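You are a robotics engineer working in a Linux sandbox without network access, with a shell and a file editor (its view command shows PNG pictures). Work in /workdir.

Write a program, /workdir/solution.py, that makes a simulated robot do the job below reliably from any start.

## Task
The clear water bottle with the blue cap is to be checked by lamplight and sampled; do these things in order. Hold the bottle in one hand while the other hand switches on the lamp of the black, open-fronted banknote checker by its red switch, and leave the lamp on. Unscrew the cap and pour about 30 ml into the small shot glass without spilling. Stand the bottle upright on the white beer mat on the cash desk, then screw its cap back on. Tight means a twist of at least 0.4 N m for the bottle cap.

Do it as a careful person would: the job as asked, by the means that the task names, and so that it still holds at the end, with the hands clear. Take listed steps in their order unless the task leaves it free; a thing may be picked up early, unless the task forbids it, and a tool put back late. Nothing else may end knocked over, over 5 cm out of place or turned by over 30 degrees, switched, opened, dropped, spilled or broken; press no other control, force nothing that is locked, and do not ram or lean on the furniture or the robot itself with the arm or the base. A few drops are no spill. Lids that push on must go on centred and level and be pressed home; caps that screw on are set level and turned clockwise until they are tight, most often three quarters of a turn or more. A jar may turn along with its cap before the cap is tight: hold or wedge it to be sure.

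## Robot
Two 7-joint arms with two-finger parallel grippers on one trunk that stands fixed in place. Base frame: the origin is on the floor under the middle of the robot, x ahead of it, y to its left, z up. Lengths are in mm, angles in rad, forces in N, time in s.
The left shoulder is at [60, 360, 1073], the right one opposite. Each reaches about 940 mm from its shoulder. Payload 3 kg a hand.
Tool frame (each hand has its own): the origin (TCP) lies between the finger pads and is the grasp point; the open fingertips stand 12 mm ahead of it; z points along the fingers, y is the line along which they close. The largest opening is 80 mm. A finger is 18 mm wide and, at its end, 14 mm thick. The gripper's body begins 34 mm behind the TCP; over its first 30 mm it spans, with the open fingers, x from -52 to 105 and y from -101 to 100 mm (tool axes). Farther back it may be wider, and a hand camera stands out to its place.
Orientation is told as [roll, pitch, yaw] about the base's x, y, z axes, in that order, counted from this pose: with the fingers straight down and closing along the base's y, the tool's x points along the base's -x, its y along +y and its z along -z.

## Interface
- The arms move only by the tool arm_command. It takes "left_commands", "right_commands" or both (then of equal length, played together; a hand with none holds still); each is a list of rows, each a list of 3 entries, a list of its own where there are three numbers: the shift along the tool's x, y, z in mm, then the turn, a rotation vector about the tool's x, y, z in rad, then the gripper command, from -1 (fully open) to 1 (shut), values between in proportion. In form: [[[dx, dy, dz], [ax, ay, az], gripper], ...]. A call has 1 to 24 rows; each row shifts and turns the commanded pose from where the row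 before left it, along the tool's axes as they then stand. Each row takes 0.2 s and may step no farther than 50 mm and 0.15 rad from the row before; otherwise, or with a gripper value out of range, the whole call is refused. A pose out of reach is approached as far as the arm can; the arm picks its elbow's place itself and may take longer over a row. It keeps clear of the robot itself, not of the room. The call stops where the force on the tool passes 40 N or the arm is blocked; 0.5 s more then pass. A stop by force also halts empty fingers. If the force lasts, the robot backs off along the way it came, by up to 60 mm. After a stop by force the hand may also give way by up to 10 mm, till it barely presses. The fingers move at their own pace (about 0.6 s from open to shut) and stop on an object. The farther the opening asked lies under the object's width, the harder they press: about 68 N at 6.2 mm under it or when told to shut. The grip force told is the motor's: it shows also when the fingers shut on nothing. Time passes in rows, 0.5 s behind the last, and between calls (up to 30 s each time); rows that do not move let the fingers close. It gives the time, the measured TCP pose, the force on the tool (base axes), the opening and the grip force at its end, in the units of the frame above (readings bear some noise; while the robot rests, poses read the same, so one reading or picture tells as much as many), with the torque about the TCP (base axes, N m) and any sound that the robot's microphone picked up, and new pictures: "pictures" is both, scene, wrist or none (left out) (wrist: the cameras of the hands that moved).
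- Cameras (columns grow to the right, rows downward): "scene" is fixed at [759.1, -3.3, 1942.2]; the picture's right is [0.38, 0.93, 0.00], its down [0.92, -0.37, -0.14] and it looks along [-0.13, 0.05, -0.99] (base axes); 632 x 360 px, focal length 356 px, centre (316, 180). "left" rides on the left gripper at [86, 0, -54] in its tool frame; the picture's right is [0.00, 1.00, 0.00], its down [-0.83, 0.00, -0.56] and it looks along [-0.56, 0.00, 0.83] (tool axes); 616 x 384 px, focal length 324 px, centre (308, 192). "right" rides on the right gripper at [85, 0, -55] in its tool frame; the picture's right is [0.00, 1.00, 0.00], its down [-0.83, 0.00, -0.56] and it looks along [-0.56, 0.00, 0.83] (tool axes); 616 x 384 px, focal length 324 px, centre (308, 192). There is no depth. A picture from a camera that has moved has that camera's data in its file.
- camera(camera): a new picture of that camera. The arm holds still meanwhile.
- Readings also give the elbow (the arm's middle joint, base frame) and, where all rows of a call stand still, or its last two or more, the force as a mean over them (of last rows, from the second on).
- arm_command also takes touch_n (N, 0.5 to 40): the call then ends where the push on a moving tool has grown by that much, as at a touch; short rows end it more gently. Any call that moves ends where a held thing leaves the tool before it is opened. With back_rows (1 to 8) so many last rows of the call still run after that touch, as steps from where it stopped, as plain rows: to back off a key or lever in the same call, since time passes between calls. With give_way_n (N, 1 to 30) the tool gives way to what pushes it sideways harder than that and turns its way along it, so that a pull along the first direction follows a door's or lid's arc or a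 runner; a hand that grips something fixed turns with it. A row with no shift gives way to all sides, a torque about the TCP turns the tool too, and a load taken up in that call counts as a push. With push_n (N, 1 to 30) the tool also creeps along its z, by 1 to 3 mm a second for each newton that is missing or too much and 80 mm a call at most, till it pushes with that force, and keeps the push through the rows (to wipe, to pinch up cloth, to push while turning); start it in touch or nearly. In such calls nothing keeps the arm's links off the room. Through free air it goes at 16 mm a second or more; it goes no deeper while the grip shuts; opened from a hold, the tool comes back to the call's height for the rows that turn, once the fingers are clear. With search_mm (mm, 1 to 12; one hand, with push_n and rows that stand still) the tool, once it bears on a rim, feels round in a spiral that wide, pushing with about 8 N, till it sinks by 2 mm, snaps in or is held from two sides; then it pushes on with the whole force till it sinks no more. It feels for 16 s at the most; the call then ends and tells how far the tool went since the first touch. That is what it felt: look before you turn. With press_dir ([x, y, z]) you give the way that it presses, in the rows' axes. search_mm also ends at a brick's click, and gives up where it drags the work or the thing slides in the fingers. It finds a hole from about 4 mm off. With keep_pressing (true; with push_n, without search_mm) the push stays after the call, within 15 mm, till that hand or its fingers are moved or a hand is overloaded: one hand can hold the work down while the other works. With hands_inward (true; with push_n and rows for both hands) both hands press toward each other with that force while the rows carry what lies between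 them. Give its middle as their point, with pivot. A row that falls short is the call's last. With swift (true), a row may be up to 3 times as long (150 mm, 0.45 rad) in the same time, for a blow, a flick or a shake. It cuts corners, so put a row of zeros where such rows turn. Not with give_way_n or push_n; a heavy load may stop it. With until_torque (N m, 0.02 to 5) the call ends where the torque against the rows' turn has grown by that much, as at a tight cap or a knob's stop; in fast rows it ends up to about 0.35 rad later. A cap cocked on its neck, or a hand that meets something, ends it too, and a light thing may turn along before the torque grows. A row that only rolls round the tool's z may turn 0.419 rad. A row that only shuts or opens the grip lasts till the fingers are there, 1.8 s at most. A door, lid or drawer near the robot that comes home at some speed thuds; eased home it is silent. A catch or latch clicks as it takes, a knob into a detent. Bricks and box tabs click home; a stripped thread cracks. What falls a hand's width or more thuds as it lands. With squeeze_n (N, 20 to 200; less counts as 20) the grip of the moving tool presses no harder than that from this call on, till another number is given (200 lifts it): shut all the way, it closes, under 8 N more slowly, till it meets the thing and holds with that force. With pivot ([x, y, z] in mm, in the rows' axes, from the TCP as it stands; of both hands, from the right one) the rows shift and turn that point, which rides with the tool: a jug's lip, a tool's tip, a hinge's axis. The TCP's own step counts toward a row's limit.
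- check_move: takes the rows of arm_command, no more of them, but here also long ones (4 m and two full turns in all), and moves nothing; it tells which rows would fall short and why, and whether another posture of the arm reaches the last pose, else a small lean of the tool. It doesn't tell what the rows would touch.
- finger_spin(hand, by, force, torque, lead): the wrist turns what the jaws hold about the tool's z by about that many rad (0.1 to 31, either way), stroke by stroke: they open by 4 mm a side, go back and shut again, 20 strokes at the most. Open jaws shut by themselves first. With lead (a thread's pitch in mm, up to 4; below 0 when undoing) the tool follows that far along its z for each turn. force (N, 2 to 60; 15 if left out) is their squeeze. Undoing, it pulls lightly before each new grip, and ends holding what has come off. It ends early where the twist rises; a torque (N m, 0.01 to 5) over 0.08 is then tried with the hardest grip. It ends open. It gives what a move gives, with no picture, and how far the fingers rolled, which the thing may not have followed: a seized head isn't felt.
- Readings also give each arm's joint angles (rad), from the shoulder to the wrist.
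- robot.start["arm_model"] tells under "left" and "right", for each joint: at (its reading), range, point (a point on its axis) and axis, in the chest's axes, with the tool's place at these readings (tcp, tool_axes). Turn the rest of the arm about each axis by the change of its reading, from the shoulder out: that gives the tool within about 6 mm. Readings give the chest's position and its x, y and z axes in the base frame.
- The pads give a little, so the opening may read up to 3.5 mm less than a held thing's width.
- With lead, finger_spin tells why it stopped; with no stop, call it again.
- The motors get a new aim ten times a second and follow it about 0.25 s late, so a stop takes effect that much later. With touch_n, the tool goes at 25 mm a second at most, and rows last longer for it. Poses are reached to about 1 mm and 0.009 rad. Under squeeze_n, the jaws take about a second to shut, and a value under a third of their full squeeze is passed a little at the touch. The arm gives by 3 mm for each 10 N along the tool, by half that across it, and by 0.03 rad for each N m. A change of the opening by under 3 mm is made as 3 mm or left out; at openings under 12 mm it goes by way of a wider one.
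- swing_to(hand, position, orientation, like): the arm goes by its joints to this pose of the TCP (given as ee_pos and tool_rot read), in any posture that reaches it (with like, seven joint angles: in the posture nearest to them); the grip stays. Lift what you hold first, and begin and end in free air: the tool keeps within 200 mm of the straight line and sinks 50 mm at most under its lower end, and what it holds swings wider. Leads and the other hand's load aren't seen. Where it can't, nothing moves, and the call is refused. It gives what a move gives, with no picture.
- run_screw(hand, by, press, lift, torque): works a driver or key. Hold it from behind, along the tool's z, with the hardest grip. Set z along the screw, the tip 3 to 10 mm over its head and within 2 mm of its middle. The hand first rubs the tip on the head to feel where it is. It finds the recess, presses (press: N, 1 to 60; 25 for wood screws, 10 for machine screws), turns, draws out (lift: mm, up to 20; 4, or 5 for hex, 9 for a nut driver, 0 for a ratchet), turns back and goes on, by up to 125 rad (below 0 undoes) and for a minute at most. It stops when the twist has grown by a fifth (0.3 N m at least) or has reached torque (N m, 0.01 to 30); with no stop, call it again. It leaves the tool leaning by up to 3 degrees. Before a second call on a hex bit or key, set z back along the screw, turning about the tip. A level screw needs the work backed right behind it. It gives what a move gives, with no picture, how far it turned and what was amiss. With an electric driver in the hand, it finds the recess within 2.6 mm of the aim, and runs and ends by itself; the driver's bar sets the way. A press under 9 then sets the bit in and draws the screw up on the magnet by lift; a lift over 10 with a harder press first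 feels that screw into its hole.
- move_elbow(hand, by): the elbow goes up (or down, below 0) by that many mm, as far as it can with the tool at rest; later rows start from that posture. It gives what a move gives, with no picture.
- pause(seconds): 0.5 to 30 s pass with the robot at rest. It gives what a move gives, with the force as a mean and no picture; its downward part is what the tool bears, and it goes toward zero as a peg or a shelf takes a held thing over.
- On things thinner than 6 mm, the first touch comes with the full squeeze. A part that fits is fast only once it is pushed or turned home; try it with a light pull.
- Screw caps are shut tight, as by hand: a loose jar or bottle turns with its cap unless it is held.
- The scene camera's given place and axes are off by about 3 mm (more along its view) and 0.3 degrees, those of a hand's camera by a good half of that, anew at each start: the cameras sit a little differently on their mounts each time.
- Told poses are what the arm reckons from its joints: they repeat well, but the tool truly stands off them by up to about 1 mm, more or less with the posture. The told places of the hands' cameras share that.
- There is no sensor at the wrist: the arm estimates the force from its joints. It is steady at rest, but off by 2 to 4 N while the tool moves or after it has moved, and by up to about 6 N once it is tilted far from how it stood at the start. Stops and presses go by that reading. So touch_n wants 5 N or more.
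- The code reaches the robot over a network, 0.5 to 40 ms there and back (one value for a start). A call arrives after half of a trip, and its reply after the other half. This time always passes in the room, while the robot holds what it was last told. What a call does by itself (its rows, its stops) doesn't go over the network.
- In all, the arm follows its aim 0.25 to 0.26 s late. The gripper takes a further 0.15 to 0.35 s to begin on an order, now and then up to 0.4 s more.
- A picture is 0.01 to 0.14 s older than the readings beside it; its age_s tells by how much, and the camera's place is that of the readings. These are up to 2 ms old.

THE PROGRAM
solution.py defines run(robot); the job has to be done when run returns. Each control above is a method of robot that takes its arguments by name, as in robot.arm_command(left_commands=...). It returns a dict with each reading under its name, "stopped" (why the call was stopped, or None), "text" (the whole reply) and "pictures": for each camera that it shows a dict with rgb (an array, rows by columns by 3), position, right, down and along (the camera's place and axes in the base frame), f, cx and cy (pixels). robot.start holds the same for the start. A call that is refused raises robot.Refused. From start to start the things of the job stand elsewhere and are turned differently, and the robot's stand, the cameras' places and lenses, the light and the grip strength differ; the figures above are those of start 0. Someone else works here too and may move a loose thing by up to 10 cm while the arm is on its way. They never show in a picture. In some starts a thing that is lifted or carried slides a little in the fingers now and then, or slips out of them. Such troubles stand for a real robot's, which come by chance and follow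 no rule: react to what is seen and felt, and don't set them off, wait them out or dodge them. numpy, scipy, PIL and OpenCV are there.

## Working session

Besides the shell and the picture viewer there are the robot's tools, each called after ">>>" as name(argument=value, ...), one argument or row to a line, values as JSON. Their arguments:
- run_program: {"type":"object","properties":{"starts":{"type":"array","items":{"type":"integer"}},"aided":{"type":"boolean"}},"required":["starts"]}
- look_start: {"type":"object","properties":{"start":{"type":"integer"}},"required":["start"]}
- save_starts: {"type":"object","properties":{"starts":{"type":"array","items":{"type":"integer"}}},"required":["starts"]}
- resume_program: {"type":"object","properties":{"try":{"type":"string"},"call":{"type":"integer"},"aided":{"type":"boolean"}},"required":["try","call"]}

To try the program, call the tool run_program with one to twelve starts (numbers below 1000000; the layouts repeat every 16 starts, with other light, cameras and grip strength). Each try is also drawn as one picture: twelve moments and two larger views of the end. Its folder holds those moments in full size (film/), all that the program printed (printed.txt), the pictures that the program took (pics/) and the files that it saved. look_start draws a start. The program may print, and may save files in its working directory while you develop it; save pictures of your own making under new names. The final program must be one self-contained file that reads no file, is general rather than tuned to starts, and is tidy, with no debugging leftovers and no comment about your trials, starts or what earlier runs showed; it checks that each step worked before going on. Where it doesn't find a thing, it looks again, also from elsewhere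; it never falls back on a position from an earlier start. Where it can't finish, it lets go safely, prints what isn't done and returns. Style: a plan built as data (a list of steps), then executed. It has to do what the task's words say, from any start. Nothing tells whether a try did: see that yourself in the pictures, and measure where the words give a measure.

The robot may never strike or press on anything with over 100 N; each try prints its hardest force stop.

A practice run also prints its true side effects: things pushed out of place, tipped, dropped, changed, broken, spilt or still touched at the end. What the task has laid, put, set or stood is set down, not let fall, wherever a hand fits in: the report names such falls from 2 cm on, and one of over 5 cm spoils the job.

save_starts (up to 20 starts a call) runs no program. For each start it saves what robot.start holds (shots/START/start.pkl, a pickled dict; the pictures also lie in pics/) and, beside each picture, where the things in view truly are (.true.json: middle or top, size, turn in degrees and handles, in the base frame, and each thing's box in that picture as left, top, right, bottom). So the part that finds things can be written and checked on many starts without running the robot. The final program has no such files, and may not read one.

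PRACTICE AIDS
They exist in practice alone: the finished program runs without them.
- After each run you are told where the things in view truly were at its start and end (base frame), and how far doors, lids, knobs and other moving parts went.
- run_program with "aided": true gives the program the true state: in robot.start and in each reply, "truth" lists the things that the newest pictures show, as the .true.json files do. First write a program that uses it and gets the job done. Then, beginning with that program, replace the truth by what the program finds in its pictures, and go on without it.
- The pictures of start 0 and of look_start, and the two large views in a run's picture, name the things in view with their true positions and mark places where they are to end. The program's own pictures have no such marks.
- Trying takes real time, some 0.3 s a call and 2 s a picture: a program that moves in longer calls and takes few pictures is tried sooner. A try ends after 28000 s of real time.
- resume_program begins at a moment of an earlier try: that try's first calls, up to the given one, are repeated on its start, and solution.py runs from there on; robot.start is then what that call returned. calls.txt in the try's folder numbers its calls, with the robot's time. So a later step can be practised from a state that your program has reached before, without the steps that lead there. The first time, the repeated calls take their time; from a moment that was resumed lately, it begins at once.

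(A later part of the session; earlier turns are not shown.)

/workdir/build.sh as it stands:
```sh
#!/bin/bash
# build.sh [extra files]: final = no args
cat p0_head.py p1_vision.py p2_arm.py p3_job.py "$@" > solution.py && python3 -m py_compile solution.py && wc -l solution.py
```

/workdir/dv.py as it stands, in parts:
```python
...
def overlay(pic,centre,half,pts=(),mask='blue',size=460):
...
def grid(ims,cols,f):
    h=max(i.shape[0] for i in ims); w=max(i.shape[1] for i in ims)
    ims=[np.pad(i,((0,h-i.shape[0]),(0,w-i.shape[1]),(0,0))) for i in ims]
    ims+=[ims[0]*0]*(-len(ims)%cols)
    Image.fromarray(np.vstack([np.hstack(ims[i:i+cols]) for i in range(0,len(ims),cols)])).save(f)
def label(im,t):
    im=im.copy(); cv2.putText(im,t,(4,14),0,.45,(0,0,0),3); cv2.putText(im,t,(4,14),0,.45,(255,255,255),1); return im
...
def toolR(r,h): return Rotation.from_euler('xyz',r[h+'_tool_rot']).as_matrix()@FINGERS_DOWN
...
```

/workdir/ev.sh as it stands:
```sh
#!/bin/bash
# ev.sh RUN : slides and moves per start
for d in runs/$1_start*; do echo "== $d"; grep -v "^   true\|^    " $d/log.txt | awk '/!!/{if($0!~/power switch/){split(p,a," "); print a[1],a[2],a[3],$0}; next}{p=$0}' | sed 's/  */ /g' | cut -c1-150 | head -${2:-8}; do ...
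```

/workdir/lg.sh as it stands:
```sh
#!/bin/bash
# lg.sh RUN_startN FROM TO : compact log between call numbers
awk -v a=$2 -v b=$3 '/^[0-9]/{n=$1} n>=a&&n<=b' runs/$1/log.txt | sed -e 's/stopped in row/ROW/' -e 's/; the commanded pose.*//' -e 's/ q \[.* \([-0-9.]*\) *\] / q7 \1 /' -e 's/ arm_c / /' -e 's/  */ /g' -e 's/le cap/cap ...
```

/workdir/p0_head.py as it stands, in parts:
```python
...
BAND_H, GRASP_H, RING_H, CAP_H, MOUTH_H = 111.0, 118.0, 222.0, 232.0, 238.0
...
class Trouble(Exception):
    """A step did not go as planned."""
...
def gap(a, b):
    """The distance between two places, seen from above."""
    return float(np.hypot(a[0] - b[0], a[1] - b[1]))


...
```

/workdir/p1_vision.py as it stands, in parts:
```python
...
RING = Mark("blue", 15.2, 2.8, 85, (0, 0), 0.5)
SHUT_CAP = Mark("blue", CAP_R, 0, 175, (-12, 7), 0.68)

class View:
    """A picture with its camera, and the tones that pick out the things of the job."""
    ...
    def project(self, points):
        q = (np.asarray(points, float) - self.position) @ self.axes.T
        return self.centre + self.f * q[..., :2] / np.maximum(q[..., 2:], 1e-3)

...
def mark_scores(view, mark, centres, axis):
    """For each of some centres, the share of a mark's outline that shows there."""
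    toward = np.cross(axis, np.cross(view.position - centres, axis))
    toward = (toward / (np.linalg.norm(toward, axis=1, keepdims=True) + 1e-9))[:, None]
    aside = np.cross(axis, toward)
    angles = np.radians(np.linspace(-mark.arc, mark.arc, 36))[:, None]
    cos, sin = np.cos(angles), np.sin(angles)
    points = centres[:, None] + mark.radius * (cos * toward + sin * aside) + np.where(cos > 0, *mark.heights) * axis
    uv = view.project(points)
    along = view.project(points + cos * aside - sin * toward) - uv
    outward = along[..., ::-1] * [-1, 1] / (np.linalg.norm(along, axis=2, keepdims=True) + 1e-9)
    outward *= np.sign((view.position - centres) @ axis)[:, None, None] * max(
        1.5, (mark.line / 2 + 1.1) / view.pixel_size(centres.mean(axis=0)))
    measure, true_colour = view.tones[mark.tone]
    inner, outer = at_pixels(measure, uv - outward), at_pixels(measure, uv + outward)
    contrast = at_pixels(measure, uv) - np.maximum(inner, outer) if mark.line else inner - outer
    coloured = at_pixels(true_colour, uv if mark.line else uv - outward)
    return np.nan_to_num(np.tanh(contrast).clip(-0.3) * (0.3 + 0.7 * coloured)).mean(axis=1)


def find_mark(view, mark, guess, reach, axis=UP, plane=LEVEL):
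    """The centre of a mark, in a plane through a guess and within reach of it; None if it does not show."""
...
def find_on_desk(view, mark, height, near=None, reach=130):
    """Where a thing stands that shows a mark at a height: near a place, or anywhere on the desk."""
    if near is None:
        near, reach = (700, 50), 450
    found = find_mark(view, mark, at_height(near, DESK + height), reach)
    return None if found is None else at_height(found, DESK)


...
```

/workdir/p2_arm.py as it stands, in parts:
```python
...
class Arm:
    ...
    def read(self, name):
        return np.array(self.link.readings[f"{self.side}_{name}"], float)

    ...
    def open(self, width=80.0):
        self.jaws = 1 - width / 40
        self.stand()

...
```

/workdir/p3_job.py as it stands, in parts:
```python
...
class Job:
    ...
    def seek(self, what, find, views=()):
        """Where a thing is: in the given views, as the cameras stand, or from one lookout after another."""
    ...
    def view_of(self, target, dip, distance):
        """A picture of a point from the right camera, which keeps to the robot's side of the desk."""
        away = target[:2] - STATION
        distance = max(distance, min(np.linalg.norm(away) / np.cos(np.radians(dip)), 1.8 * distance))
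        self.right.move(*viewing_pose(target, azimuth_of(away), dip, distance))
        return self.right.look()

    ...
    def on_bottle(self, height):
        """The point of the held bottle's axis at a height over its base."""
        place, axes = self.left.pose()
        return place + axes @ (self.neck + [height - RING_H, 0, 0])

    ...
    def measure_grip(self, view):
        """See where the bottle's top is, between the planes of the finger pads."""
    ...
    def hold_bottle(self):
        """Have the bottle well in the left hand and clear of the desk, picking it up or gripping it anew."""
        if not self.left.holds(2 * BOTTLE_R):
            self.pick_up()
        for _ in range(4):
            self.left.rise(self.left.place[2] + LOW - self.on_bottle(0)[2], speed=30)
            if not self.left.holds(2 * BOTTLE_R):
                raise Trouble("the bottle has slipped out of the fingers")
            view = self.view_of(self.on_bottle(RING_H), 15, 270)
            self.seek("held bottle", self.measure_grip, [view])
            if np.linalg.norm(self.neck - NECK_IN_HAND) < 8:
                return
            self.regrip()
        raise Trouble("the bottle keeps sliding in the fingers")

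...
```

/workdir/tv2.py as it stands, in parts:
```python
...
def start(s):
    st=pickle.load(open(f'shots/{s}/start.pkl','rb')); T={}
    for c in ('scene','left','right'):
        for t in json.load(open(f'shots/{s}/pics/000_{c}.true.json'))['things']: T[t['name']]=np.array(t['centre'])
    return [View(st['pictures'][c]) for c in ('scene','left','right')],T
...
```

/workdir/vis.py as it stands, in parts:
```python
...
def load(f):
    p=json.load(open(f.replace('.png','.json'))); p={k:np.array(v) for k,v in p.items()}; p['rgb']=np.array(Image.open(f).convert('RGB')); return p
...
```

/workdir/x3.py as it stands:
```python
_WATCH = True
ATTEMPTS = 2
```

```bash
cd /workdir && grep -h -A2 "view_of:476 look" runs/013_start*/log.txt | grep "find" | cut -c1-120 | head -30; ./lg.sh 013_start7 14 54 200 | cut -c1-220
```

```text
    find SHUT_CAP [ 584.8  152.7 1156.8] score 0.69 err [-0.2  1.7 -1.2]
    find SHUT_CAP [ 802.5  334.9 1163.8] score 0.84 err [ 1.5 -1.1  4.8]
    find RIM [ 634.6 -104.7  960. ] score 0.73 err [4.6 0.3 0. ]
    find SHUT_CAP [ 606.5  217.9 1156.8] score 0.78 err [ 0.5 -2.1 -1.2]
    find RIM [579.6 -81.  960. ] score 0.89 err [ 1.6 -2.   0. ]
    find SHUT_CAP [ 753.1  326.3 1161.7] score 0.75 err [-1.9  1.3  3.7]
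    find RIM [ 587.  -135.8  960. ] score 0.85 err [3.  2.2 0. ]
    find SHUT_CAP [ 791.2  224.  1158. ] score 0.82 err [ 1.2 -3.   0. ]
    find SHUT_CAP [ 792.5  173.1 1158. ] score 0.73 err [-0.5  1.1 -1. ]
    find SHUT_CAP None score 0.67 err 
    find SHUT_CAP [ 795.5  171.3 1133.5] score 0.69 err [ 0.5 -0.7 -2.5]
    find SHUT_CAP [ 793.4  173.  1158.7] score 0.69 err [-0.6  1.  -0.3]

14 t13.3 hold_bottle:566/pick_up:540 l [ 791.2 173.9 1017.2] F [-1.6 -0.9 1.4] Tz 0.38 w 79.9 79.9 q7 0.5  | true bottle [ 793 172 1019] tilt 0 yaw 3 in hand [1.8 0.1 2.6] cap [ 793 172 1132] tilt 0 y
16 t14.9 hold_bottle:566/pick_up:541/grip_bottle:544 l [ 791.1 174. 1017.3] F [-1.9 -1. 1.3] Tz 0.4 w 67.7 79.9 q7 0.5  | true bottle [ 793 172 1019] tilt 0 yaw 3 in hand [1.7 0.1 2.8] cap [ 793 172 1
18 t16.5 hold_bottle:568 l [ 791.6 174.3 1044.2] F [-1.8 -1.8 -4.5] Tz 0.4 w 67.7 79.9 q7 0.6  | true bottle [ 793 172 1046] tilt 0 yaw 3 in hand [1.8 0.7 2.6] cap [ 793 172 1159] tilt 0 yaw 3 
20 t19.1 hold_bottle:571/view_of:475 r [ 499.5 -51. 1289.3] F [-0.1 0.8 -2.2] Tz -0.17 w 67.7 79.9 q7 -0.1  | true bottle [ 793 172 1046] tilt 0 yaw 3 in hand [1.5 0.5 2.5] cap [ 793 172 1160] tilt 0 
22 hold_bottle:571/view_of:476 look right | true bottle [ 793 172 1046] tilt 0 yaw 3 in hand [1.5 0.5 2.5] cap [ 793 172 1159] tilt 0 yaw 3 
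 find SHUT_CAP [ 792.5 173.1 1158. ] score 0.73 err [-0.5 1.1 -1. ]
23 check_glass:486/view_of:475 arm_command REFUSED arm_command was refused: row 5 steps farther than a row can; nothing moved
24 t20.1 hold_bottle:571/view_of:475 r [ 499.7 -51.2 1289.3] F [ 0.2 0.7 -2.1] Tz -0.12 w 67.7 79.9 q7 -0.1  | true bottle [ 793 172 1046] tilt 0 yaw 3 in hand [1.5 0.5 2.5] cap [ 793 172 1159] tilt 0
26 hold_bottle:571/view_of:476 look right | true bottle [ 793 172 1046] tilt 0 yaw 3 in hand [1.5 0.5 2.5] cap [ 793 172 1159] tilt 0 yaw 3 
 find SHUT_CAP None score 0.67 err 
27 hold_bottle:572/seek:465 look scene | true bottle [ 793 172 1046] tilt 0 yaw 3 in hand [1.5 0.5 2.5] cap [ 793 172 1159] tilt 0 yaw 3 
 find SHUT_CAP [ 792.6 173. 1135.9] score 0.99 err [ -0.4 1. -23.1]
28 t23.9 hold_bottle:575/regrip:559/set_down:553 l [ 791.5 173.7 1017.4] F [-1.9 -0.3 -2.3] Tz 0.27 w 67.7 79.9 q7 0.5 ["ROW 15 (left hand): the force on the tool changed by as much as was asked | tru
30 t24.8 hold_bottle:575/regrip:559/set_down:555 l [ 791.6 173.6 1017.7] F [-1.7 -0.9 1.4] Tz 0.28 w 79.6 79.9 q7 0.5  | true bottle [ 793 172 1019] tilt 0 yaw 3 in hand [1.3 0.2 2.1] cap [ 793 172 11
32 t25.8 hold_bottle:575/regrip:560 l [ 789.9 175.1 1017.4] F [-2.1 -0.9 0.8] Tz 0.28 w 79.6 79.9 q7 0.5  | true bottle [ 793 172 1019] tilt 0 yaw 3 in hand [1.6 0.1 4.4] cap [ 793 172 1132] tilt 0 ya
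34 t27.4 hold_bottle:575/regrip:561/grip_bottle:544 l [ 790.2 175.2 1017.6] F [-2.2 -1. 0.7] Tz 0.24 w 67.7 79.9 q7 0.5  | true bottle [ 794 172 1019] tilt 0 yaw 3 in hand [ 1.4 -0.4 5. ] cap [ 794 17
36 t29.5 hold_bottle:568 l [ 790.6 175.9 1043.6] F [-0.4 -2.3 -4.2] Tz 0.39 w 67.3 79.9 q7 0.6  | true bottle [ 794 172 1022] tilt 0 yaw 1 in hand [-21.6 0.4 5.2] cap [ 795 172 1136] tilt 0 yaw 1 
 !! SLID water bottle [ 1.4 -0.4 5. ] -> [-21.6 0.4 5.2]
38 t30.7 hold_bottle:571/view_of:475 r [ 500.1 -50.3 1288.3] F [ 0.8 0.4 -1.8] Tz -0.06 w 67.3 79.9 q7 -0.1  | true bottle [ 794 172 1022] tilt 0 yaw 1 in hand [-21.6 0.3 5.2] cap [ 795 172 1136] tilt
40 hold_bottle:571/view_of:476 look right | true bottle [ 794 172 1022] tilt 0 yaw 1 in hand [-21.6 0.3 5.2] cap [ 795 172 1136] tilt 0 yaw 1 
 find SHUT_CAP [ 795.5 171.3 1133.5] score 0.69 err [ 0.5 -0.7 -2.5]
41 t32.6 hold_bottle:575/regrip:559/set_down:553 l [ 790.7 175.5 1040.6] F [-1.7 -1.4 -2.3] Tz 0.37 w 67.3 79.9 q7 0.6 ["ROW 6 (left hand): the force on the tool changed by as much as was asked | true
43 t33.7 hold_bottle:575/regrip:559/set_down:555 l [ 790.7 175.4 1040.7] F [-1.9 -1.7 0.7] Tz 0.39 w 79.9 79.9 q7 0.6  | true bottle [ 794 172 1019] tilt 0 yaw 1 in hand [-21.7 0.1 4.8] cap [ 794 172 
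45 t35.1 hold_bottle:575/regrip:560 l [ 793.1 172.7 1017.7] F [-0.9 -2.2 1. ] Tz 0.43 w 79.9 79.9 q7 0.5  | true bottle [ 794 172 1019] tilt 0 yaw 1 in hand [ 1.3 -0.1 1.1] cap [ 794 172 1132] tilt 0 
47 t37.5 hold_bottle:575/regrip:561/grip_bottle:544 l [ 793.2 173. 1017.5] F [-1.5 -2.2 1.3] Tz 0.42 w 67.3 79.9 q7 0.5  | true bottle [ 794 172 1019] tilt 0 yaw 1 in hand [1.5 0.2 1.3] cap [ 794 172 
49 t39.8 hold_bottle:568 l [ 792.9 173. 1044.6] F [-2.1 -1.4 -5.2] Tz 0.5 w 67.3 79.9 q7 0.6  | true bottle [ 794 172 1046] tilt 0 yaw 1 in hand [ 1.4 -0. 1.5] cap [ 794 172 1160] tilt 0 yaw 1 
51 t40.8 hold_bottle:571/view_of:475 r [ 500.6 -51.2 1289.4] F [ 1.6 0.5 -2.4] Tz -0.1 w 67.3 79.9 q7 -0.1  | true bottle [ 794 172 1046] tilt 0 yaw 1 in hand [1.6 0. 1.4] cap [ 794 172 1159] tilt 0 y
53 hold_bottle:571/view_of:476 look right | true bottle [ 794 172 1046] tilt 0 yaw 1 in hand [1.6 0. 1.4] cap [ 794 172 1159] tilt 0 yaw 1 
 find SHUT_CAP [ 793.4 173. 1158.7] score 0.69 err [-0.6 1. -0.3]
54 check_glass:486/view_of:475 arm_command REFUSED arm_command was refused: row 5 steps farther than a row can; nothing moved
```

```bash
cd /workdir && cat dv.py | head -70
```

```text
import pickle,json,time,sys,glob
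from vis import load,upright,save
from PIL import Image
exec(open('p0_head.py').read()+open('p1_vision.py').read()+open('p2_arm.py').read())
np.set_printoptions(precision=1,suppress=True,linewidth=180)
def overlay(pic,centre,half,pts=(),mask='blue',size=460):
    v=View(pic); c=v.project(centre); h=half/v.pixel_size(centre); s=size/(2*h)
    M=np.array([[s,0,-s*(c[0]-h)],[0,s,-s*(c[1]-h)]])
    im=cv2.warpAffine(np.asarray(pic['rgb']),M,(size,size),flags=cv2.INTER_CUBIC)
    if mask:
        m=cv2.warpAffine(getattr(v,mask).astype(np.uint8),M,(size,size),flags=cv2.INTER_NEAREST)
        cs,_=cv2.findContours(m,cv2.RETR_LIST,cv2.CHAIN_APPROX_NONE); cv2.drawContours(im,cs,-1,(0,255,0),1)
    if len(pts):
        for u in v.project(pts): cv2.circle(im,tuple(np.round(M@[u[0],u[1],1]).astype(int).tolist()),1,(255,0,255),-1)
    return im
def grid(ims,cols,f):
    h=max(i.shape[0] for i in ims); w=max(i.shape[1] for i in ims)
    ims=[np.pad(i,((0,h-i.shape[0]),(0,w-i.shape[1]),(0,0))) for i in ims]
    ims+=[ims[0]*0]*(-len(ims)%cols)
    Image.fromarray(np.vstack([np.hstack(ims[i:i+cols]) for i in range(0,len(ims),cols)])).save(f)
def label(im,t):
    im=im.copy(); cv2.putText(im,t,(4,14),0,.45,(0,0,0),3); cv2.putText(im,t,(4,14),0,.45,(255,255,255),1); return im
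def K(run,n):
    f=glob.glob(f'runs/{run:03d}_*/{n:03d}_*.pkl')[0]; d=pickle.load(open(f,'rb')); d['T']={k:np.array(v['centre']) for k,v in d['truth'].items()}; return d
def toolR(r,h): return Rotation.from_euler('xyz',r[h+'_tool_rot']).as_matrix()@FINGERS_DOWN
def ringpts(c,r,n=60):
    a=np.arange(n)[:,None]*2*np.pi/n; return np.asarray(c,float)+r*np.c_[np.cos(a),np.sin(a),0*a]
def zoomglass(pic,gl,levels=(),s=9,gain=1.6,xr=(-27,27),yr=(-8,68)):
    v=View(pic); im=np.clip(upright(pic,gl,xr,yr,s)*gain,0,255).astype(np.uint8)
    d=unit(at_height(gl-v.position,0)); e=np.array([d[1],-d[0],0])
    for h,r,col in levels:
        for p in ringpts(gl+h*UP,r,40):
            t=((gl-v.position)@d)/((p-v.position)@d); q=v.position+t*(p-v.position)-gl
            cv2.circle(im,(int((q@e-xr[0])*s),int((yr[1]-q[2])*s)),1,col,-1)
    return im
```

```bash
cd /workdir && cat > tv14.py <<'E'
from dv import *
ims=[]
for f in sorted(glob.glob('runs/013_start*/*_right.pkl')):
    d=pickle.load(open(f,'rb'))
    if 'hold_bottle' not in d['who']: continue
    c=np.array(d['truth']['bottle cap']['centre'],float)
    ims.append(label(overlay(d['pic'],c,60,mask=None,size=260),f[9:-10]))
grid(ims,5,'v/caps.png')
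E
python3 tv14.py
```

```text
(no output)
```

View /workdir/v/caps.png

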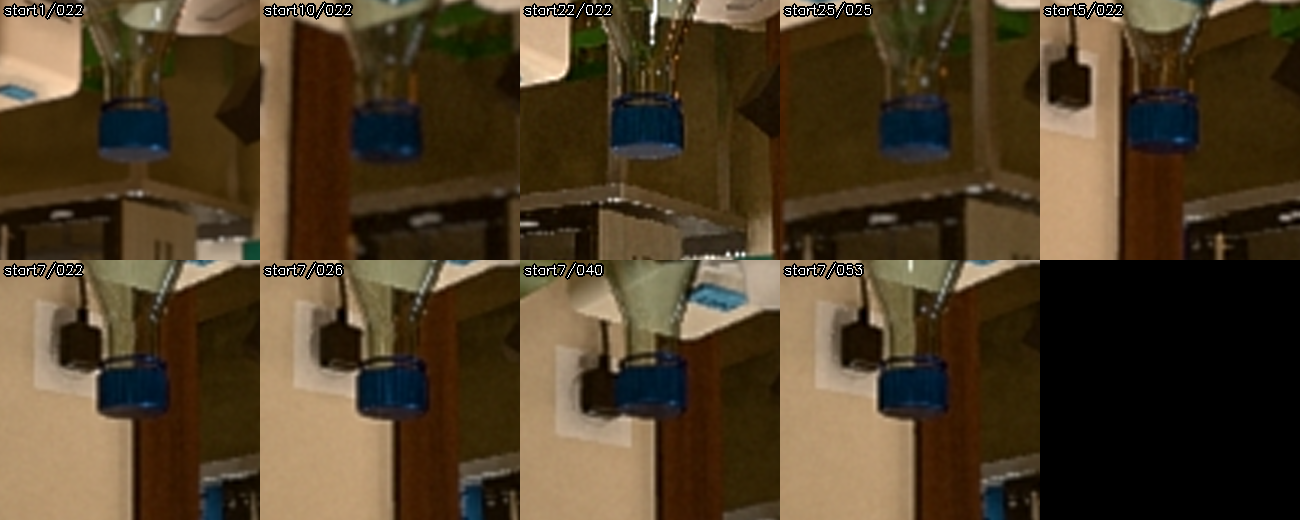

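```bash
cd /workdir && python3 - <<'E'
s=open('p1_vision.py').read()
old=s[s.index("    angles = np.radians(np.linspace(-mark.arc, mark.arc, 36))[:, None]"):s.index("    uv = view.project(points)\n    along")]
new='''    low, high = mark.heights
    outline = [(a, low if abs(a) < 90 else high) for a in np.linspace(-mark.arc, mark.arc, 36)]
    outline += [(a, h) for a in (-90, 90) for h in np.arange(low + 3, high, 2.5)]
    angles, heights = np.array(outline).T[..., None]
    cos, sin = np.cos(np.radians(angles)), np.sin(np.radians(angles))
    points = centres[:, None] + mark.radius * (cos * toward + sin * aside) + heights * axis
'''
s=s.replace(old,new)
s=s.replace('(-12, 7), 0.68)','(-11, 7.5), 0.62)')
open('p1_vision.py','w').write(s)
E
cat > tv15.py <<'E'
from dv import *
import re
# side views
for f in sorted(glob.glob('runs/013_start*/*_right.pkl')):
    d=pickle.load(open(f,'rb'))
    if 'hold_bottle' not in d['who']: continue
    c=np.array(d['truth']['bottle cap']['centre'],float); v=View(d['pic']); A=toolR(d['readings'],'left')
    r=find_mark(v,SHUT_CAP._replace(least=0),c+[3,0,5],40,A[:,0],A.T[[0,2]]); print(f[9:-4],r-c,round(v.score,2))
# start views
for s in range(16):
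    st=pickle.load(open(f'shots/{s}/start.pkl','rb')); out=[]
    T={t['name']:np.array(t['centre']) for c in ('scene','left','right') for t in json.load(open(glob.glob(f'shots/{s}/pics/*{c}.true.json')[0]))}
    for c in ('right','left','scene'):
        v=View(st['pictures'][c]); r=find_on_desk(v,SHUT_CAP._replace(least=0),CAP_H); e=gap(r,T['bottle cap'])
        out.append(f"{c[0]} {'ok ' if e<12 else 'BAD'} e{e:5.1f} s{v.score:.2f}")
    print(s,*out,sep=' | ')
E
python3 tv15.py
```

```text
start1/022_right [ 0.9  3.9 -2.4] 0.79
start10/022_right [2.6 0.2 3.7] 0.9
start22/022_right [ 2.4  0.8 -3.1] 0.86
start25/025_right [-0.9  2.5  2.5] 0.85
start5/022_right [ 3.9 -0.7 -1.3] 0.88
start7/022_right [ 0.5  2.4 -1.8] 0.8
start7/026_right [0.6 2.4 1.2] 0.8
start7/040_right [ 1.2  1.8 -2.6] 0.77
start7/053_right [ 0.5  2.4 -0.6] 0.77Traceback (most recent call last):
  File "/workdir/tv15.py", line 12, in <module>
    T={t['name']:np.array(t['centre']) for c in ('scene','left','right') for t in json.load(open(glob.glob(f'shots/{s}/pics/*{c}.true.json')[0]))}
       ~^^^^^^^^
TypeError: string indices must be integers, not 'str'
```

```bash
cd /workdir && cat vis.py | head -20; python3 -c "
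import json,glob
d=json.load(open(glob.glob('shots/0/pics/*scene.true.json')[0])); print(type(d), list(d)[:5])"
```

```text
import numpy as np, cv2, pickle, json
from PIL import Image
def proj(p,X):
    d=np.asarray(X,float)-p['position']; z=d@np.asarray(p['along'])
    return np.stack([p['cx']+p['f']*(d@np.asarray(p['right']))/z,p['cy']+p['f']*(d@np.asarray(p['down']))/z],-1)
def ray(p,u,v):
    d=np.asarray(p['along'])+np.asarray(p['right'])*(u-p['cx'])/p['f']+np.asarray(p['down'])*(v-p['cy'])/p['f']; return d/np.linalg.norm(d)
def load(f):
    p=json.load(open(f.replace('.png','.json'))); p={k:np.array(v) for k,v in p.items()}; p['rgb']=np.array(Image.open(f).convert('RGB')); return p
def plane(p,o,ex,ey,xr,yr,s):
    xs=np.arange(xr[0],xr[1],1/s); ys=np.arange(yr[1],yr[0],-1/s)
    X=np.asarray(o,float)+xs[None,:,None]*ex+ys[:,None,None]*ey
    uv=(proj(p,X)-0.5).astype(np.float32)
    return cv2.remap(p['rgb'],uv[...,0],uv[...,1],cv2.INTER_CUBIC)
def upright(p,o,xr,yr,s,grid=10):
    d=np.asarray(o,float)-p['position']; d[2]=0; d/=np.linalg.norm(d)
    im=plane(p,o,np.array([d[1],-d[0],0]),np.array([0,0,1.]),xr,yr,s).copy()
    if grid:
        for z in range(int(np.ceil(yr[0]/grid))*grid,int(yr[1]),grid):
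            y=int((yr[1]-z)*s); cv2.line(im,(0,y),(12,y),(0,255,255),1); cv2.putText(im,str(z),(14,y+4),0,.35,(0,255,255))
<class 'dict'> ['time_s', 'things']
```

```bash
cd /workdir && sed -i "s/true.json')\[0\]))}/true.json')[0]))['things']}/" tv15.py && python3 tv15.py | tail -16
```

```text
0 | r ok  e  3.0 s0.93 | l ok  e  2.7 s1.00 | s ok  e 11.5 s1.00
1 | r BAD e378.6 s0.27 | l ok  e  3.9 s0.87 | s ok  e  2.3 s1.00
2 | r BAD e506.1 s0.33 | l ok  e  6.0 s0.67 | s ok  e  1.7 s1.00
3 | r ok  e  3.1 s0.96 | l ok  e  7.0 s0.92 | s ok  e  6.9 s0.96
4 | r BAD e159.5 s0.25 | l ok  e  1.2 s0.95 | s ok  e  0.5 s0.99
5 | r ok  e  5.7 s0.90 | l ok  e  5.9 s0.98 | s ok  e  3.6 s1.00
6 | r ok  e  4.1 s0.54 | l ok  e  2.0 s0.98 | s ok  e 10.6 s0.99
7 | r BAD e 51.5 s0.30 | l ok  e  2.0 s0.97 | s ok  e  5.6 s0.99
8 | r BAD e398.7 s0.33 | l ok  e  0.8 s0.90 | s ok  e  4.3 s1.00
9 | r BAD e537.0 s0.30 | l ok  e  2.9 s0.92 | s ok  e  1.0 s1.00
10 | r BAD e207.4 s0.28 | l ok  e  1.9 s0.87 | s ok  e  9.4 s0.99
11 | r BAD e481.0 s0.32 | l ok  e  3.3 s0.96 | s ok  e  4.1 s0.98
12 | r BAD e501.4 s0.30 | l ok  e  5.8 s0.95 | s ok  e  5.9 s0.94
13 | r BAD e516.7 s0.33 | l ok  e  5.8 s0.97 | s ok  e  3.8 s0.99
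14 | r BAD e348.8 s0.27 | l ok  e  2.6 s0.90 | s ok  e  6.0 s0.99
15 | r BAD e393.2 s0.31 | l ok  e  1.0 s0.93 | s ok  e  3.2 s0.99
```

```bash
cd /workdir && sed -i 's/(-11, 7.5), 0.62)/(-11, 7.5), 0.55)/' p1_vision.py && python3 - <<'E'
s=open('p3_job.py').read()
s=s.replace('''            view = self.view_of(self.on_bottle(RING_H), 15, 270)
            self.seek("held bottle", self.measure_grip, [view])
''','''            views = (self.view_of(self.on_bottle(RING_H), dip, 270) for dip in (15, 28, 5))
            if all(self.measure_grip(view) is None for view in views):
                raise Trouble("the top of the held bottle is not to be seen")
''')
open('p3_job.py','w').write(s)
E
./build.sh dev.py x3.py
```

```text
958 solution.py
```

>>> run_program(
  starts=[7,1,29],
  aided=true,
)

```text
start 7: the program ran to its end; ended at 108 s after 122 calls; force stops 0; side effects: water bottle/cap tipped; water bottle is still touched; water bottle/cap is still touched; picture: runs/014_start7/film.png
truly, at the start (base frame, mm): water bottle middle [793.0, 172.0, 1019.0], turned 3.0 degrees; note checker power switch middle [959.0, -200.0, 1021.0], turned to -25.0 degrees (shut -25.0, open 25.0); shot glass middle [693.0, -236.0, 930.0], turned 152.0 degrees; beer mat middle [605.0, -76.0, 901.0], turned 121.0 degrees; bottle cap middle [793.0, 172.0, 1132.0], turned 3.0 degrees; one-unit coin middle [600.0, 265.0, 901.0], turned -107.0 degrees; card terminal clear key middle [717.0, -301.0, 939.0], slid to -0.0 (shut 0.0, open 3.0); ink pad middle [620.0, 180.0, 906.0], turned -90.0 degrees
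truly, at the end (base frame, mm): water bottle middle [724.0, -130.0, 1046.0], turned -39.0 degrees; note checker power switch middle [959.0, -200.0, 1033.0], turned to 24.9 degrees (shut -25.0, open 25.0); shot glass middle [693.0, -236.0, 930.0], turned 152.0 degrees; beer mat middle [605.0, -76.0, 901.0], turned 121.0 degrees; bottle cap middle [471.0, -144.0, 1207.0], turned 41.0 degrees; banknote middle [770.0, -110.0, 900.0], its own corners [[742.0, -42.0, 900.0], [730.0, -172.0, 900.0], [798.0, -178.0, 901.0], [810.0, -48.0, 900.0]], 100% lying open; card terminal clear key middle [717.0, -301.0, 939.0], slid to -0.0 (shut 0.0, open 3.0); card terminal 7 key middle [744.0, -301.0, 939.0], slid to -0.0 (shut 0.0, open 3.0); card terminal 4 key middle [771.0, -301.0, 939.0], slid to -0.0 (shut 0.0, open 3.0); card terminal 1 key middle [798.0, -301.0, 939.0], slid to -0.0 (shut 0.0, open 3.0); card terminal 0 key middle [717.0, -330.0, 939.0], slid to -0.0 (shut 0.0, open 3.0); card terminal 8 key middle [744.0, -330.0, 939.0], slid to -0.0 (shut 0.0, open 3.0); banknote without a foil stripe middle [750.0, 50.0, 900.0], its own corners [[709.0, 111.0, 900.0], [723.0, -18.0, 900.0], [791.0, -11.0, 900.0], [777.0, 118.0, 900.0]], 100% lying open; card terminal 5 key middle [771.0, -330.0, 939.0], slid to -0.0 (shut 0.0, open 3.0); card terminal 2 key middle [798.0, -330.0, 939.0], slid to -0.0 (shut 0.0, open 3.0); card terminal OK key middle [717.0, -359.0, 939.0], slid to -0.0 (shut 0.0, open 3.0)
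truly, parts that move: note checker power switch turns from -25 (shut) to 25 (open) degrees: -25 at the start, -25 to 24.9 on the way, 24.9 at the end; card terminal clear key slides from 0 (shut) to 3 (open) mm: -0 at the start, -0 to -0 on the way, -0 at the end; label printer print key slides from 0 (shut) to 3 (open) mm: -0 at the start, -0 to -0 on the way, -0 at the end; coin counter crank turns from 0 (shut) to 360 (open) degrees: -0 at the start, -0 to -0 on the way, -0 at the end; token drawer slides from 0 (shut) to 336 (open) mm: 0 at the start, 0 to 0 on the way, 0 at the end; card terminal 1 key slides from 0 (shut) to 3 (open) mm: -0 at the start, -0 to -0 on the way, -0 at the end; card terminal 4 key slides from 0 (shut) to 3 (open) mm: -0 at the start, -0 to -0 on the way, -0 at the end; card terminal 2 key slides from 0 (shut) to 3 (open) mm: -0 at the start, -0 to -0 on the way, -0 at the end
pour the sample: the top of the held bottle is not to be seen
pour the sample: the top of the held bottle is not to be seen
Not done: pour the sample; stand the bottle on the mat; screw the cap on; clear the hands

start 1: the program ran to its end; ended at 229 s after 312 calls; force stops 0; side effects: none; picture: runs/014_start1/film.png
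truly, at the start (base frame, mm): water bottle middle [586.0, 152.0, 1019.0], turned -39.0 degrees; note checker power switch middle [959.0, -100.0, 1021.0], turned to -25.0 degrees (shut -25.0, open 25.0); shot glass middle [583.0, -164.0, 930.0], turned -145.0 degrees; beer mat middle [641.0, -7.0, 901.0], turned -26.0 degrees; bottle cap middle [586.0, 152.0, 1132.0], turned -39.0 degrees; ink pad middle [620.0, 280.0, 906.0], turned -90.0 degrees; one-unit coin middle [600.0, 365.0, 901.0], turned -107.0 degrees; one-unit coin middle [600.0, 400.0, 901.0], turned -60.0 degrees; brass token middle [640.0, 400.0, 901.0], turned -88.0 degrees; two-unit coin middle [600.0, 435.0, 901.0], turned 15.0 degrees; brass token middle [640.0, 435.0, 901.0], turned 59.0 degrees; two-unit coin middle [600.0, 470.0, 901.0], turned 170.0 degrees; half-unit coin middle [640.0, 470.0, 901.0], turned 31.0 degrees; rubber stamp middle [740.0, 450.0, 939.0], turned 90.0 degrees
truly, at the end (base frame, mm): water bottle middle [643.0, -11.0, 1021.0], turned -72.0 degrees; note checker power switch middle [959.0, -100.0, 1033.0], turned to 24.9 degrees (shut -25.0, open 25.0); shot glass middle [583.0, -164.0, 930.0], turned -145.0 degrees; beer mat middle [641.0, -7.0, 901.0], turned -26.0 degrees; bottle cap middle [643.0, -11.0, 1134.0], turned -46.0 degrees; coin counter crank middle [847.0, 175.0, 945.0], turned to -0.0 degrees (shut 0.0, open 360.0); banknote without a foil stripe middle [750.0, 150.0, 900.0], its own corners [[709.0, 211.0, 900.0], [723.0, 82.0, 900.0], [791.0, 89.0, 900.0], [777.0, 218.0, 900.0]], 100% lying open
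truly, parts that move: note checker power switch turns from -25 (shut) to 25 (open) degrees: -25 at the start, -25 to 24.9 on the way, 24.9 at the end; coin counter crank turns from 0 (shut) to 360 (open) degrees: -0 at the start, -0 to -0 on the way, -0 at the end; token drawer slides from 0 (shut) to 336 (open) mm: 0 at the start, 0 to 0 on the way, 0 at the end; card terminal 1 key slides from 0 (shut) to 3 (open) mm: -0 at the start, -0 to -0 on the way, -0 at the end; card terminal 4 key slides from 0 (shut) to 3 (open) mm: -0 at the start, -0 to -0 on the way, -0 at the end; card terminal 2 key slides from 0 (shut) to 3 (open) mm: -0 at the start, -0 to -0 on the way, -0 at the end; card terminal 7 key slides from 0 (shut) to 3 (open) mm: -0 at the start, -0 to -0 on the way, -0 at the end; card terminal 5 key slides from 0 (shut) to 3 (open) mm: -0 at the start, -0 to -0 on the way, -0 at the end
The glass holds about 31 ml.
Done.

start 29: the program ran to its end; ended at 233 s after 312 calls; force stops 0; side effects: none; picture: runs/014_start29/film.png
truly, at the start (base frame, mm): water bottle middle [730.0, 203.0, 1019.0], turned 32.0 degrees; note checker power switch middle [959.0, -200.0, 1021.0], turned to -25.0 degrees (shut -25.0, open 25.0); shot glass middle [564.0, -216.0, 930.0], turned 127.0 degrees; beer mat middle [670.0, -204.0, 901.0], turned 95.0 degrees; bottle cap middle [730.0, 203.0, 1132.0], turned 32.0 degrees
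truly, at the end (base frame, mm): water bottle middle [671.0, -205.0, 1021.0], turned -12.0 degrees; note checker power switch middle [959.0, -200.0, 1033.0], turned to 24.9 degrees (shut -25.0, open 25.0); shot glass middle [564.0, -216.0, 930.0], turned 126.0 degrees; beer mat middle [670.0, -204.0, 901.0], turned 95.0 degrees; bottle cap middle [671.0, -205.0, 1134.0], turned -17.0 degrees; banknote middle [770.0, -110.0, 900.0], its own corners [[742.0, -42.0, 900.0], [730.0, -172.0, 900.0], [798.0, -178.0, 901.0], [810.0, -48.0, 900.0]], 100% lying open; card terminal clear key middle [717.0, -301.0, 939.0], slid to -0.0 (shut 0.0, open 3.0); card terminal 7 key middle [744.0, -301.0, 939.0], slid to -0.0 (shut 0.0, open 3.0); card terminal 4 key middle [771.0, -301.0, 939.0], slid to -0.0 (shut 0.0, open 3.0); card terminal 0 key middle [717.0, -330.0, 939.0], slid to -0.0 (shut 0.0, open 3.0); card terminal 1 key middle [798.0, -301.0, 939.0], slid to -0.0 (shut 0.0, open 3.0)
truly, parts that move: note checker power switch turns from -25 (shut) to 25 (open) degrees: -25 at the start, -25 to 24.9 on the way, 24.9 at the end; label printer print key slides from 0 (shut) to 3 (open) mm: -0 at the start, -0 to -0 on the way, -0 at the end; coin counter crank turns from 0 (shut) to 360 (open) degrees: -0 at the start, -0 to -0 on the way, -0 at the end; token drawer slides from 0 (shut) to 336 (open) mm: 0 at the start, 0 to 0 on the way, 0 at the end; card terminal clear key slides from 0 (shut) to 3 (open) mm: -0 at the start, -0 to -0 on the way, -0 at the end; card terminal 1 key slides from 0 (shut) to 3 (open) mm: -0 at the start, -0 to -0 on the way, -0 at the end; card terminal 4 key slides from 0 (shut) to 3 (open) mm: -0 at the start, -0 to -0 on the way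, -0 at the end; card terminal 2 key slides from 0 (shut) to 3 (open) mm: -0 at the start, -0 to -0 on the way, -0 at the end
The glass holds about 30 ml.
Done.
```

```bash
cd /workdir && ./ev.sh 014 12; ./lg.sh 014_start7 88 122 210; grep -h "find" runs/014_start*/log.txt | grep -v LOW_RIM | awk '{$1=$1};1' | sed 's/\[[^]]*\] score/score/' | cut -c1-60 | paste - - - | head -40
```

```text
== runs/014_start1
255 t183.8 stand_on_mat:791/regrip:559/set_down:555 !! MOVED water bottle [646.0, -7.0, 1022.0] -> [646.0, -11.0, 1021.0] 
== runs/014_start29
== runs/014_start7
91 t88.2 unscrew:686/clear_right:607 !! SLID bottle cap [-0. -0.3 4.2] -> [ 0.2 -0. 7.2]

89 t85.2 unscrew:686/clear_right:605 r [ 599.2 -2.2 1215.2] F [ 1.1 -0.8 -0.9] Tz -0.09 w 67.3 31.3 q7 -3.3  | true bottle [ 600 -1 1047] tilt 0 yaw -38 in hand [1.8 0.3 2.6] cap [ 599 -2 1211] tilt 0 yaw -108 
91 t88.2 unscrew:686/clear_right:607 r [ 599.1 -1.9 1215.2] F [ 1.9 0.3 -1.5] Tz -0.24 w 67.3 30.9 q7 -0.1  | true bottle [ 600 -1 1047] tilt 0 yaw -38 in hand [1.8 0.2 2.7] cap [ 599 -2 1208] tilt 1 yaw 64 in 
 !! SLID bottcap [-0. -0.3 4.2] -> [ 0.2 -0. 7.2]
93 t90.2 unscrew:686/clear_right:609 r [ 479.5 -149.8 1215.1] F [ 2.2 1.6 -1.1] Tz -0.11 w 67.3 30.9 q7 -0.2  | true bottle [ 600 -1 1047] tilt 0 yaw -39 in hand [1.9 0.3 2.5] cap [ 479 -150 1209] tilt 1 yaw 64
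95 t92.3 hold_bottle:572/view_of:475 r [ 454.6 -95.2 1239.6] F [ 1.8 1.4 -0.9] Tz -0.05 w 67.3 30.9 q7 -0.1  | true bottle [ 600 -1 1047] tilt 0 yaw -39 in hand [1.8 0.2 2.7] cap [ 458 -93 1234] tilt 41 yaw 66 
97 hold_bottle:572/view_of:476 look right | true bottle [ 600 -1 1047] tilt 0 yaw -39 in hand [1.8 0.2 2.7] cap [ 458 -93 1234] tilt 41 yaw 66 in hand [ 0.6 -0. 6.9]
 find RING [ 599. -0.1 1148.5] score 0.66 err [-1. 0.9 -1.5]
98 t95.1 check_glass:486/view_of:475 r [ 461.1 -174.1 1259.9] F [-0.2 1.3 0.4] Tz -0.17 w 67.3 30.9 q7 0.6  | true bottle [ 600 -1 1047] tilt 0 yaw -39 in hand [1.8 0.3 2.7] cap [ 462 -174 1253] tilt 11 yaw 12 
100 check_glass:486/view_of:476 look right | true bottle [ 600 -1 1047] tilt 0 yaw -39 in hand [1.8 0.3 2.7] cap [ 462 -174 1253] tilt 11 yaw 12 in hand [0.5 0.3 6.9]
 find RIM [ 694.5 -235.7 960. ] score 0.93 err [1.5 0.3 0. ]
101 t98.4 pour:747/bring_to_glass:714/carry:590 l [ 723.5 -128. 1044.1] F [-1.3 -1.2 -4.8] Tz 0.17 w 67.3 30.9 q7 0.9  | true bottle [ 724 -130 1046] tilt 0 yaw -39 in hand [ 1.9 -0.3 2. ] cap [ 462 -174 1253] 
103 t100.3 pour:747/bring_to_glass:715/hold_bottle:572/view_of:475 r [ 470.1 -144.6 1257.3] F [-0.4 0.5 -0.7] Tz -0.15 w 67.3 30.9 q7 0.5  | true bottle [ 724 -130 1046] tilt 0 yaw -39 in hand [ 1.6 -0.4 1.9] c
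105 pour:747/bring_to_glass:715/hold_bottle:572/view_of:476 look right | true bottle [ 724 -130 1046] tilt 0 yaw -39 in hand [ 1.6 -0.4 1.9] cap [ 474 -144 1252] tilt 41 yaw 37 in hand [0.5 0.4 6.6]
 find RING None score 0.19 err 
106 t101.6 pour:747/bring_to_glass:715/hold_bottle:572/view_of:475 r [ 470.9 -143.6 1327.3] F [-0.6 -0.2 0.6] Tz -0.07 w 67.3 30.9 q7 0.4  | true bottle [ 724 -130 1046] tilt 0 yaw -39 in hand [ 1.6 -0.3 2.1] c
108 pour:747/bring_to_glass:715/hold_bottle:572/view_of:476 look right | true bottle [ 724 -130 1046] tilt 0 yaw -39 in hand [ 1.6 -0.3 2.1] cap [ 474 -143 1321] tilt 28 yaw 32 in hand [0.2 0.4 7. ]
 find RING None score 0.44 err 
109 t103.2 pour:747/bring_to_glass:715/hold_bottle:572/view_of:475 r [ 467.4 -145.5 1210.7] F [-0.6 1. -0.7] Tz -0.18 w 67.3 30.9 q7 0.6  | true bottle [ 724 -130 1046] tilt 0 yaw -39 in hand [ 1.5 -0.1 1.8] ca
111 pour:747/bring_to_glass:715/hold_bottle:572/view_of:476 look right | true bottle [ 724 -130 1046] tilt 0 yaw -39 in hand [ 1.5 -0.1 1.8] cap [ 471 -144 1207] tilt 51 yaw 41 in hand [0.5 1.3 5.2]
 find RING None score 0.16 err 
112 t104.2 recover:841/clear_right:605 r [ 465.5 -143.9 1215.1] F [-0.1 1. -0.9] Tz -0.1 w 67.3 30.9 q7 0.6  | true bottle [ 724 -130 1046] tilt 0 yaw -39 in hand [ 1.7 -0. 1.9] cap [ 470 -143 1211] tilt 51 yaw
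114 t105.1 hold_bottle:572/view_of:475 r [ 470.3 -143.9 1258.2] F [ 0.4 1. -0.5] Tz -0.16 w 67.3 30.9 q7 0.5  | true bottle [ 724 -130 1046] tilt 0 yaw -39 in hand [ 1.5 -0.1 2. ] cap [ 474 -143 1253] tilt 41 y
116 hold_bottle:572/view_of:476 look right | true bottle [ 724 -130 1046] tilt 0 yaw -39 in hand [ 1.5 -0.1 2. ] cap [ 474 -143 1253] tilt 41 yaw 36 in hand [0.5 0.7 6.4]
 find RING None score 0.14 err 
117 t106.3 hold_bottle:572/view_of:475 r [ 470.6 -145.6 1328.2] F [-0.3 -0.1 0.4] Tz -0.06 w 67.3 30.9 q7 0.4  | true bottle [ 724 -130 1046] tilt 0 yaw -39 in hand [ 1.5 -0.1 1.9] cap [ 473 -145 1322] tilt 28 
119 hold_bottle:572/view_of:476 look right | true bottle [ 724 -130 1046] tilt 0 yaw -39 in hand [ 1.5 -0.1 1.9] cap [ 473 -145 1322] tilt 28 yaw 32 in hand [0.7 0.4 6.6]
 find RING None score 0.44 err 
120 t108 hold_bottle:572/view_of:475 r [ 466. -144.1 1211.3] F [ 0.7 1. -0.1] Tz -0.08 w 67.3 30.9 q7 0.6  | true bottle [ 724 -130 1046] tilt 0 yaw -39 in hand [ 1.4 -0.2 1.8] cap [ 471 -144 1207] tilt 51 yaw 
122 hold_bottle:572/view_of:476 look right | true bottle [ 724 -130 1046] tilt 0 yaw -39 in hand [ 1.4 -0.2 1.8] cap [ 471 -144 1207] tilt 51 yaw 41 in hand [ 0.2 -0.2 6.6]
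 find RING None score 0.14 err 

find SHUT_CAP None score 0.27 err	find SHUT_CAP score 0.87 err [-1.4 3.6 0. ]	find RIM score 0.79 err [1.6 1.2 0. ]
find MAT score 0.97 err [1.4 0.9 0. ]	find_lever [ 962.8 -97.1 1024.5]	find SHUT_CAP score 0.91 err [-1.4 -1.8 0. ]
find BAND score 0.74 err [-1.2 -1.7 0. ]	find BAND score 0.61 err [-1.5 -1.1 0. ]	find SHUT_CAP score 0.80 err [ 0.1 3. -2.2]
find RIM score 0.91 err [2. 1.1 0. ]	find_lever [ 963. -98.5 1024.5]	find SHUT_CAP score 0.77 err [ 0.8 1.9 -0.4]
find RIM score 0.90 err [1.9 1.2 0. ]	find SHUT_CAP score 0.82 err [ 0.6 1.8 -2. ]	find SHUT_CAP score 0.88 err [-3.4 2. -2. ]
find SHUT_CAP score 0.98 err [ 1.1 -2.7 -1. ]	find RING score 0.52 err [-2.4 1. 0.3]	find RIM score 0.91 err [2.1 1.3 0. ]
find RING None score 0.48 err	find RING score 0.89 err [-1.8 -0.2 0.6]	find RIM score 0.89 err [2.3 2.9 0. ]
find RIM score 0.84 err [2.8 3.4 0. ]	find RING score 0.93 err [-3.8 -3.3 2.1]	find RING score 0.55 err [-2.2 3. 0.2]
find RIM score 0.88 err [2.4 0.9 0. ]	find RING None score 0.33 err	find RING score 0.65 err [-2.7 2.5 2.1]
find MAT_FRONT score 0.96 err [1.8 2.7 0. ]	find MAT_FRONT score 0.95 err [1.7 2.7 0. ]	find RING score 0.99 err [ 0.4 2.2 -1.7]
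find RING score 0.99 err [-1.1 -2.5 -1.7]	find SHUT_CAP score 1.00 err [ 3.9 3.6 -2. ]	find SHUT_CAP None score 0.37 err
find SHUT_CAP score 0.98 err [2.9 2.2 0. ]	find RIM score 0.94 err [-0.4 0.5 0. ]	find MAT score 0.96 err [0.4 0.3 0. ]
find_lever [ 960.8 -200.1 1024.5]	find SHUT_CAP score 0.98 err [-2.5 0.1 0. ]	find BAND score 0.88 err [-2.4 -0. 0. ]
find BAND score 0.77 err [-3.4 -0.1 0. ]	find SHUT_CAP score 0.91 err [-0.6 -0. 1.2]	find RIM score 0.63 err [0.1 0.6 0. ]
find_lever [ 958.9 -199.7 1024.5]	find SHUT_CAP score 0.68 err [-0.2 0. -3.5]	find RIM score 0.63 err [-0.7 0.7 0. ]
find SHUT_CAP score 0.85 err [-0.1 -0.2 -3.2]	find SHUT_CAP score 0.74 err [-0.8 4.7 -3.1]	find SHUT_CAP score 0.99 err [ 0.3 -0.8 -3.1]
find RING None score 0.43 err	find RING score 0.86 err [-0.3 0.3 -0.8]	find RIM score 0.62 err [-1. -0.1 0. ]
find RING score 0.66 err [-0.5 -0.1 -1.7]	find RIM score 0.83 err [-0.1 0.5 0. ]	find RIM score 0.84 err [-0. 1.2 0. ]
find RING score 0.98 err [-0.2 0.1 1. ]	find RING score 0.65 err [-0.3 -0. -2.2]	find RIM score 0.62 err [-0.8 0.7 0. ]
find RING None score 0.38 err	find RING score 0.59 err [-1.3 1.5 -1.3]	find MAT_FRONT score 0.91 err [1. 0.3 0. ]
find MAT_FRONT score 0.82 err [ 0.8 -0.4 0. ]	find RING score 0.99 err [ 0.9 0.7 -2.5]	find RING score 0.99 err [-2.3 0.2 -2.5]
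find SHUT_CAP score 0.99 err [ 0.3 -0.2 -2. ]	find SHUT_CAP None score 0.30 err	find SHUT_CAP score 0.97 err [-0.8 -1.8 0. ]
find RIM score 0.95 err [0.9 1.1 0. ]	find MAT score 0.98 err [1.6 1.1 0. ]	find_lever [ 961.9 -199.2 1024.5]
find SHUT_CAP score 0.97 err [ 1.5 -0.8 0. ]	find BAND score 0.94 err [ 1.1 -0.5 0. ]	find BAND score 0.76 err [-0.4 0.2 0. ]
find SHUT_CAP score 0.77 err [-0.1 1. -0.1]	find RIM score 0.93 err [1.6 0.4 0. ]	find_lever [ 960.8 -200. 1024.5]
find SHUT_CAP score 0.67 err [ 0.7 0.2 -1.9]	find RIM score 0.93 err [1.4 0.5 0. ]	find SHUT_CAP score 0.86 err [ 0.2 0.2 -2.4]
find SHUT_CAP score 0.87 err [-3.6 0.5 -2.5]	find SHUT_CAP score 1.00 err [ 2. -2.4 -2.5]	find RING score 0.66 err [-1. 0.9 -1.5]
find RIM score 0.93 err [1.5 0.3 0. ]	find RING None score 0.19 err	find RING None score 0.44 err
find RING None score 0.16 err	find RING None score 0.14 err	find RING None score 0.44 err
find RING None score 0.14 err		
```

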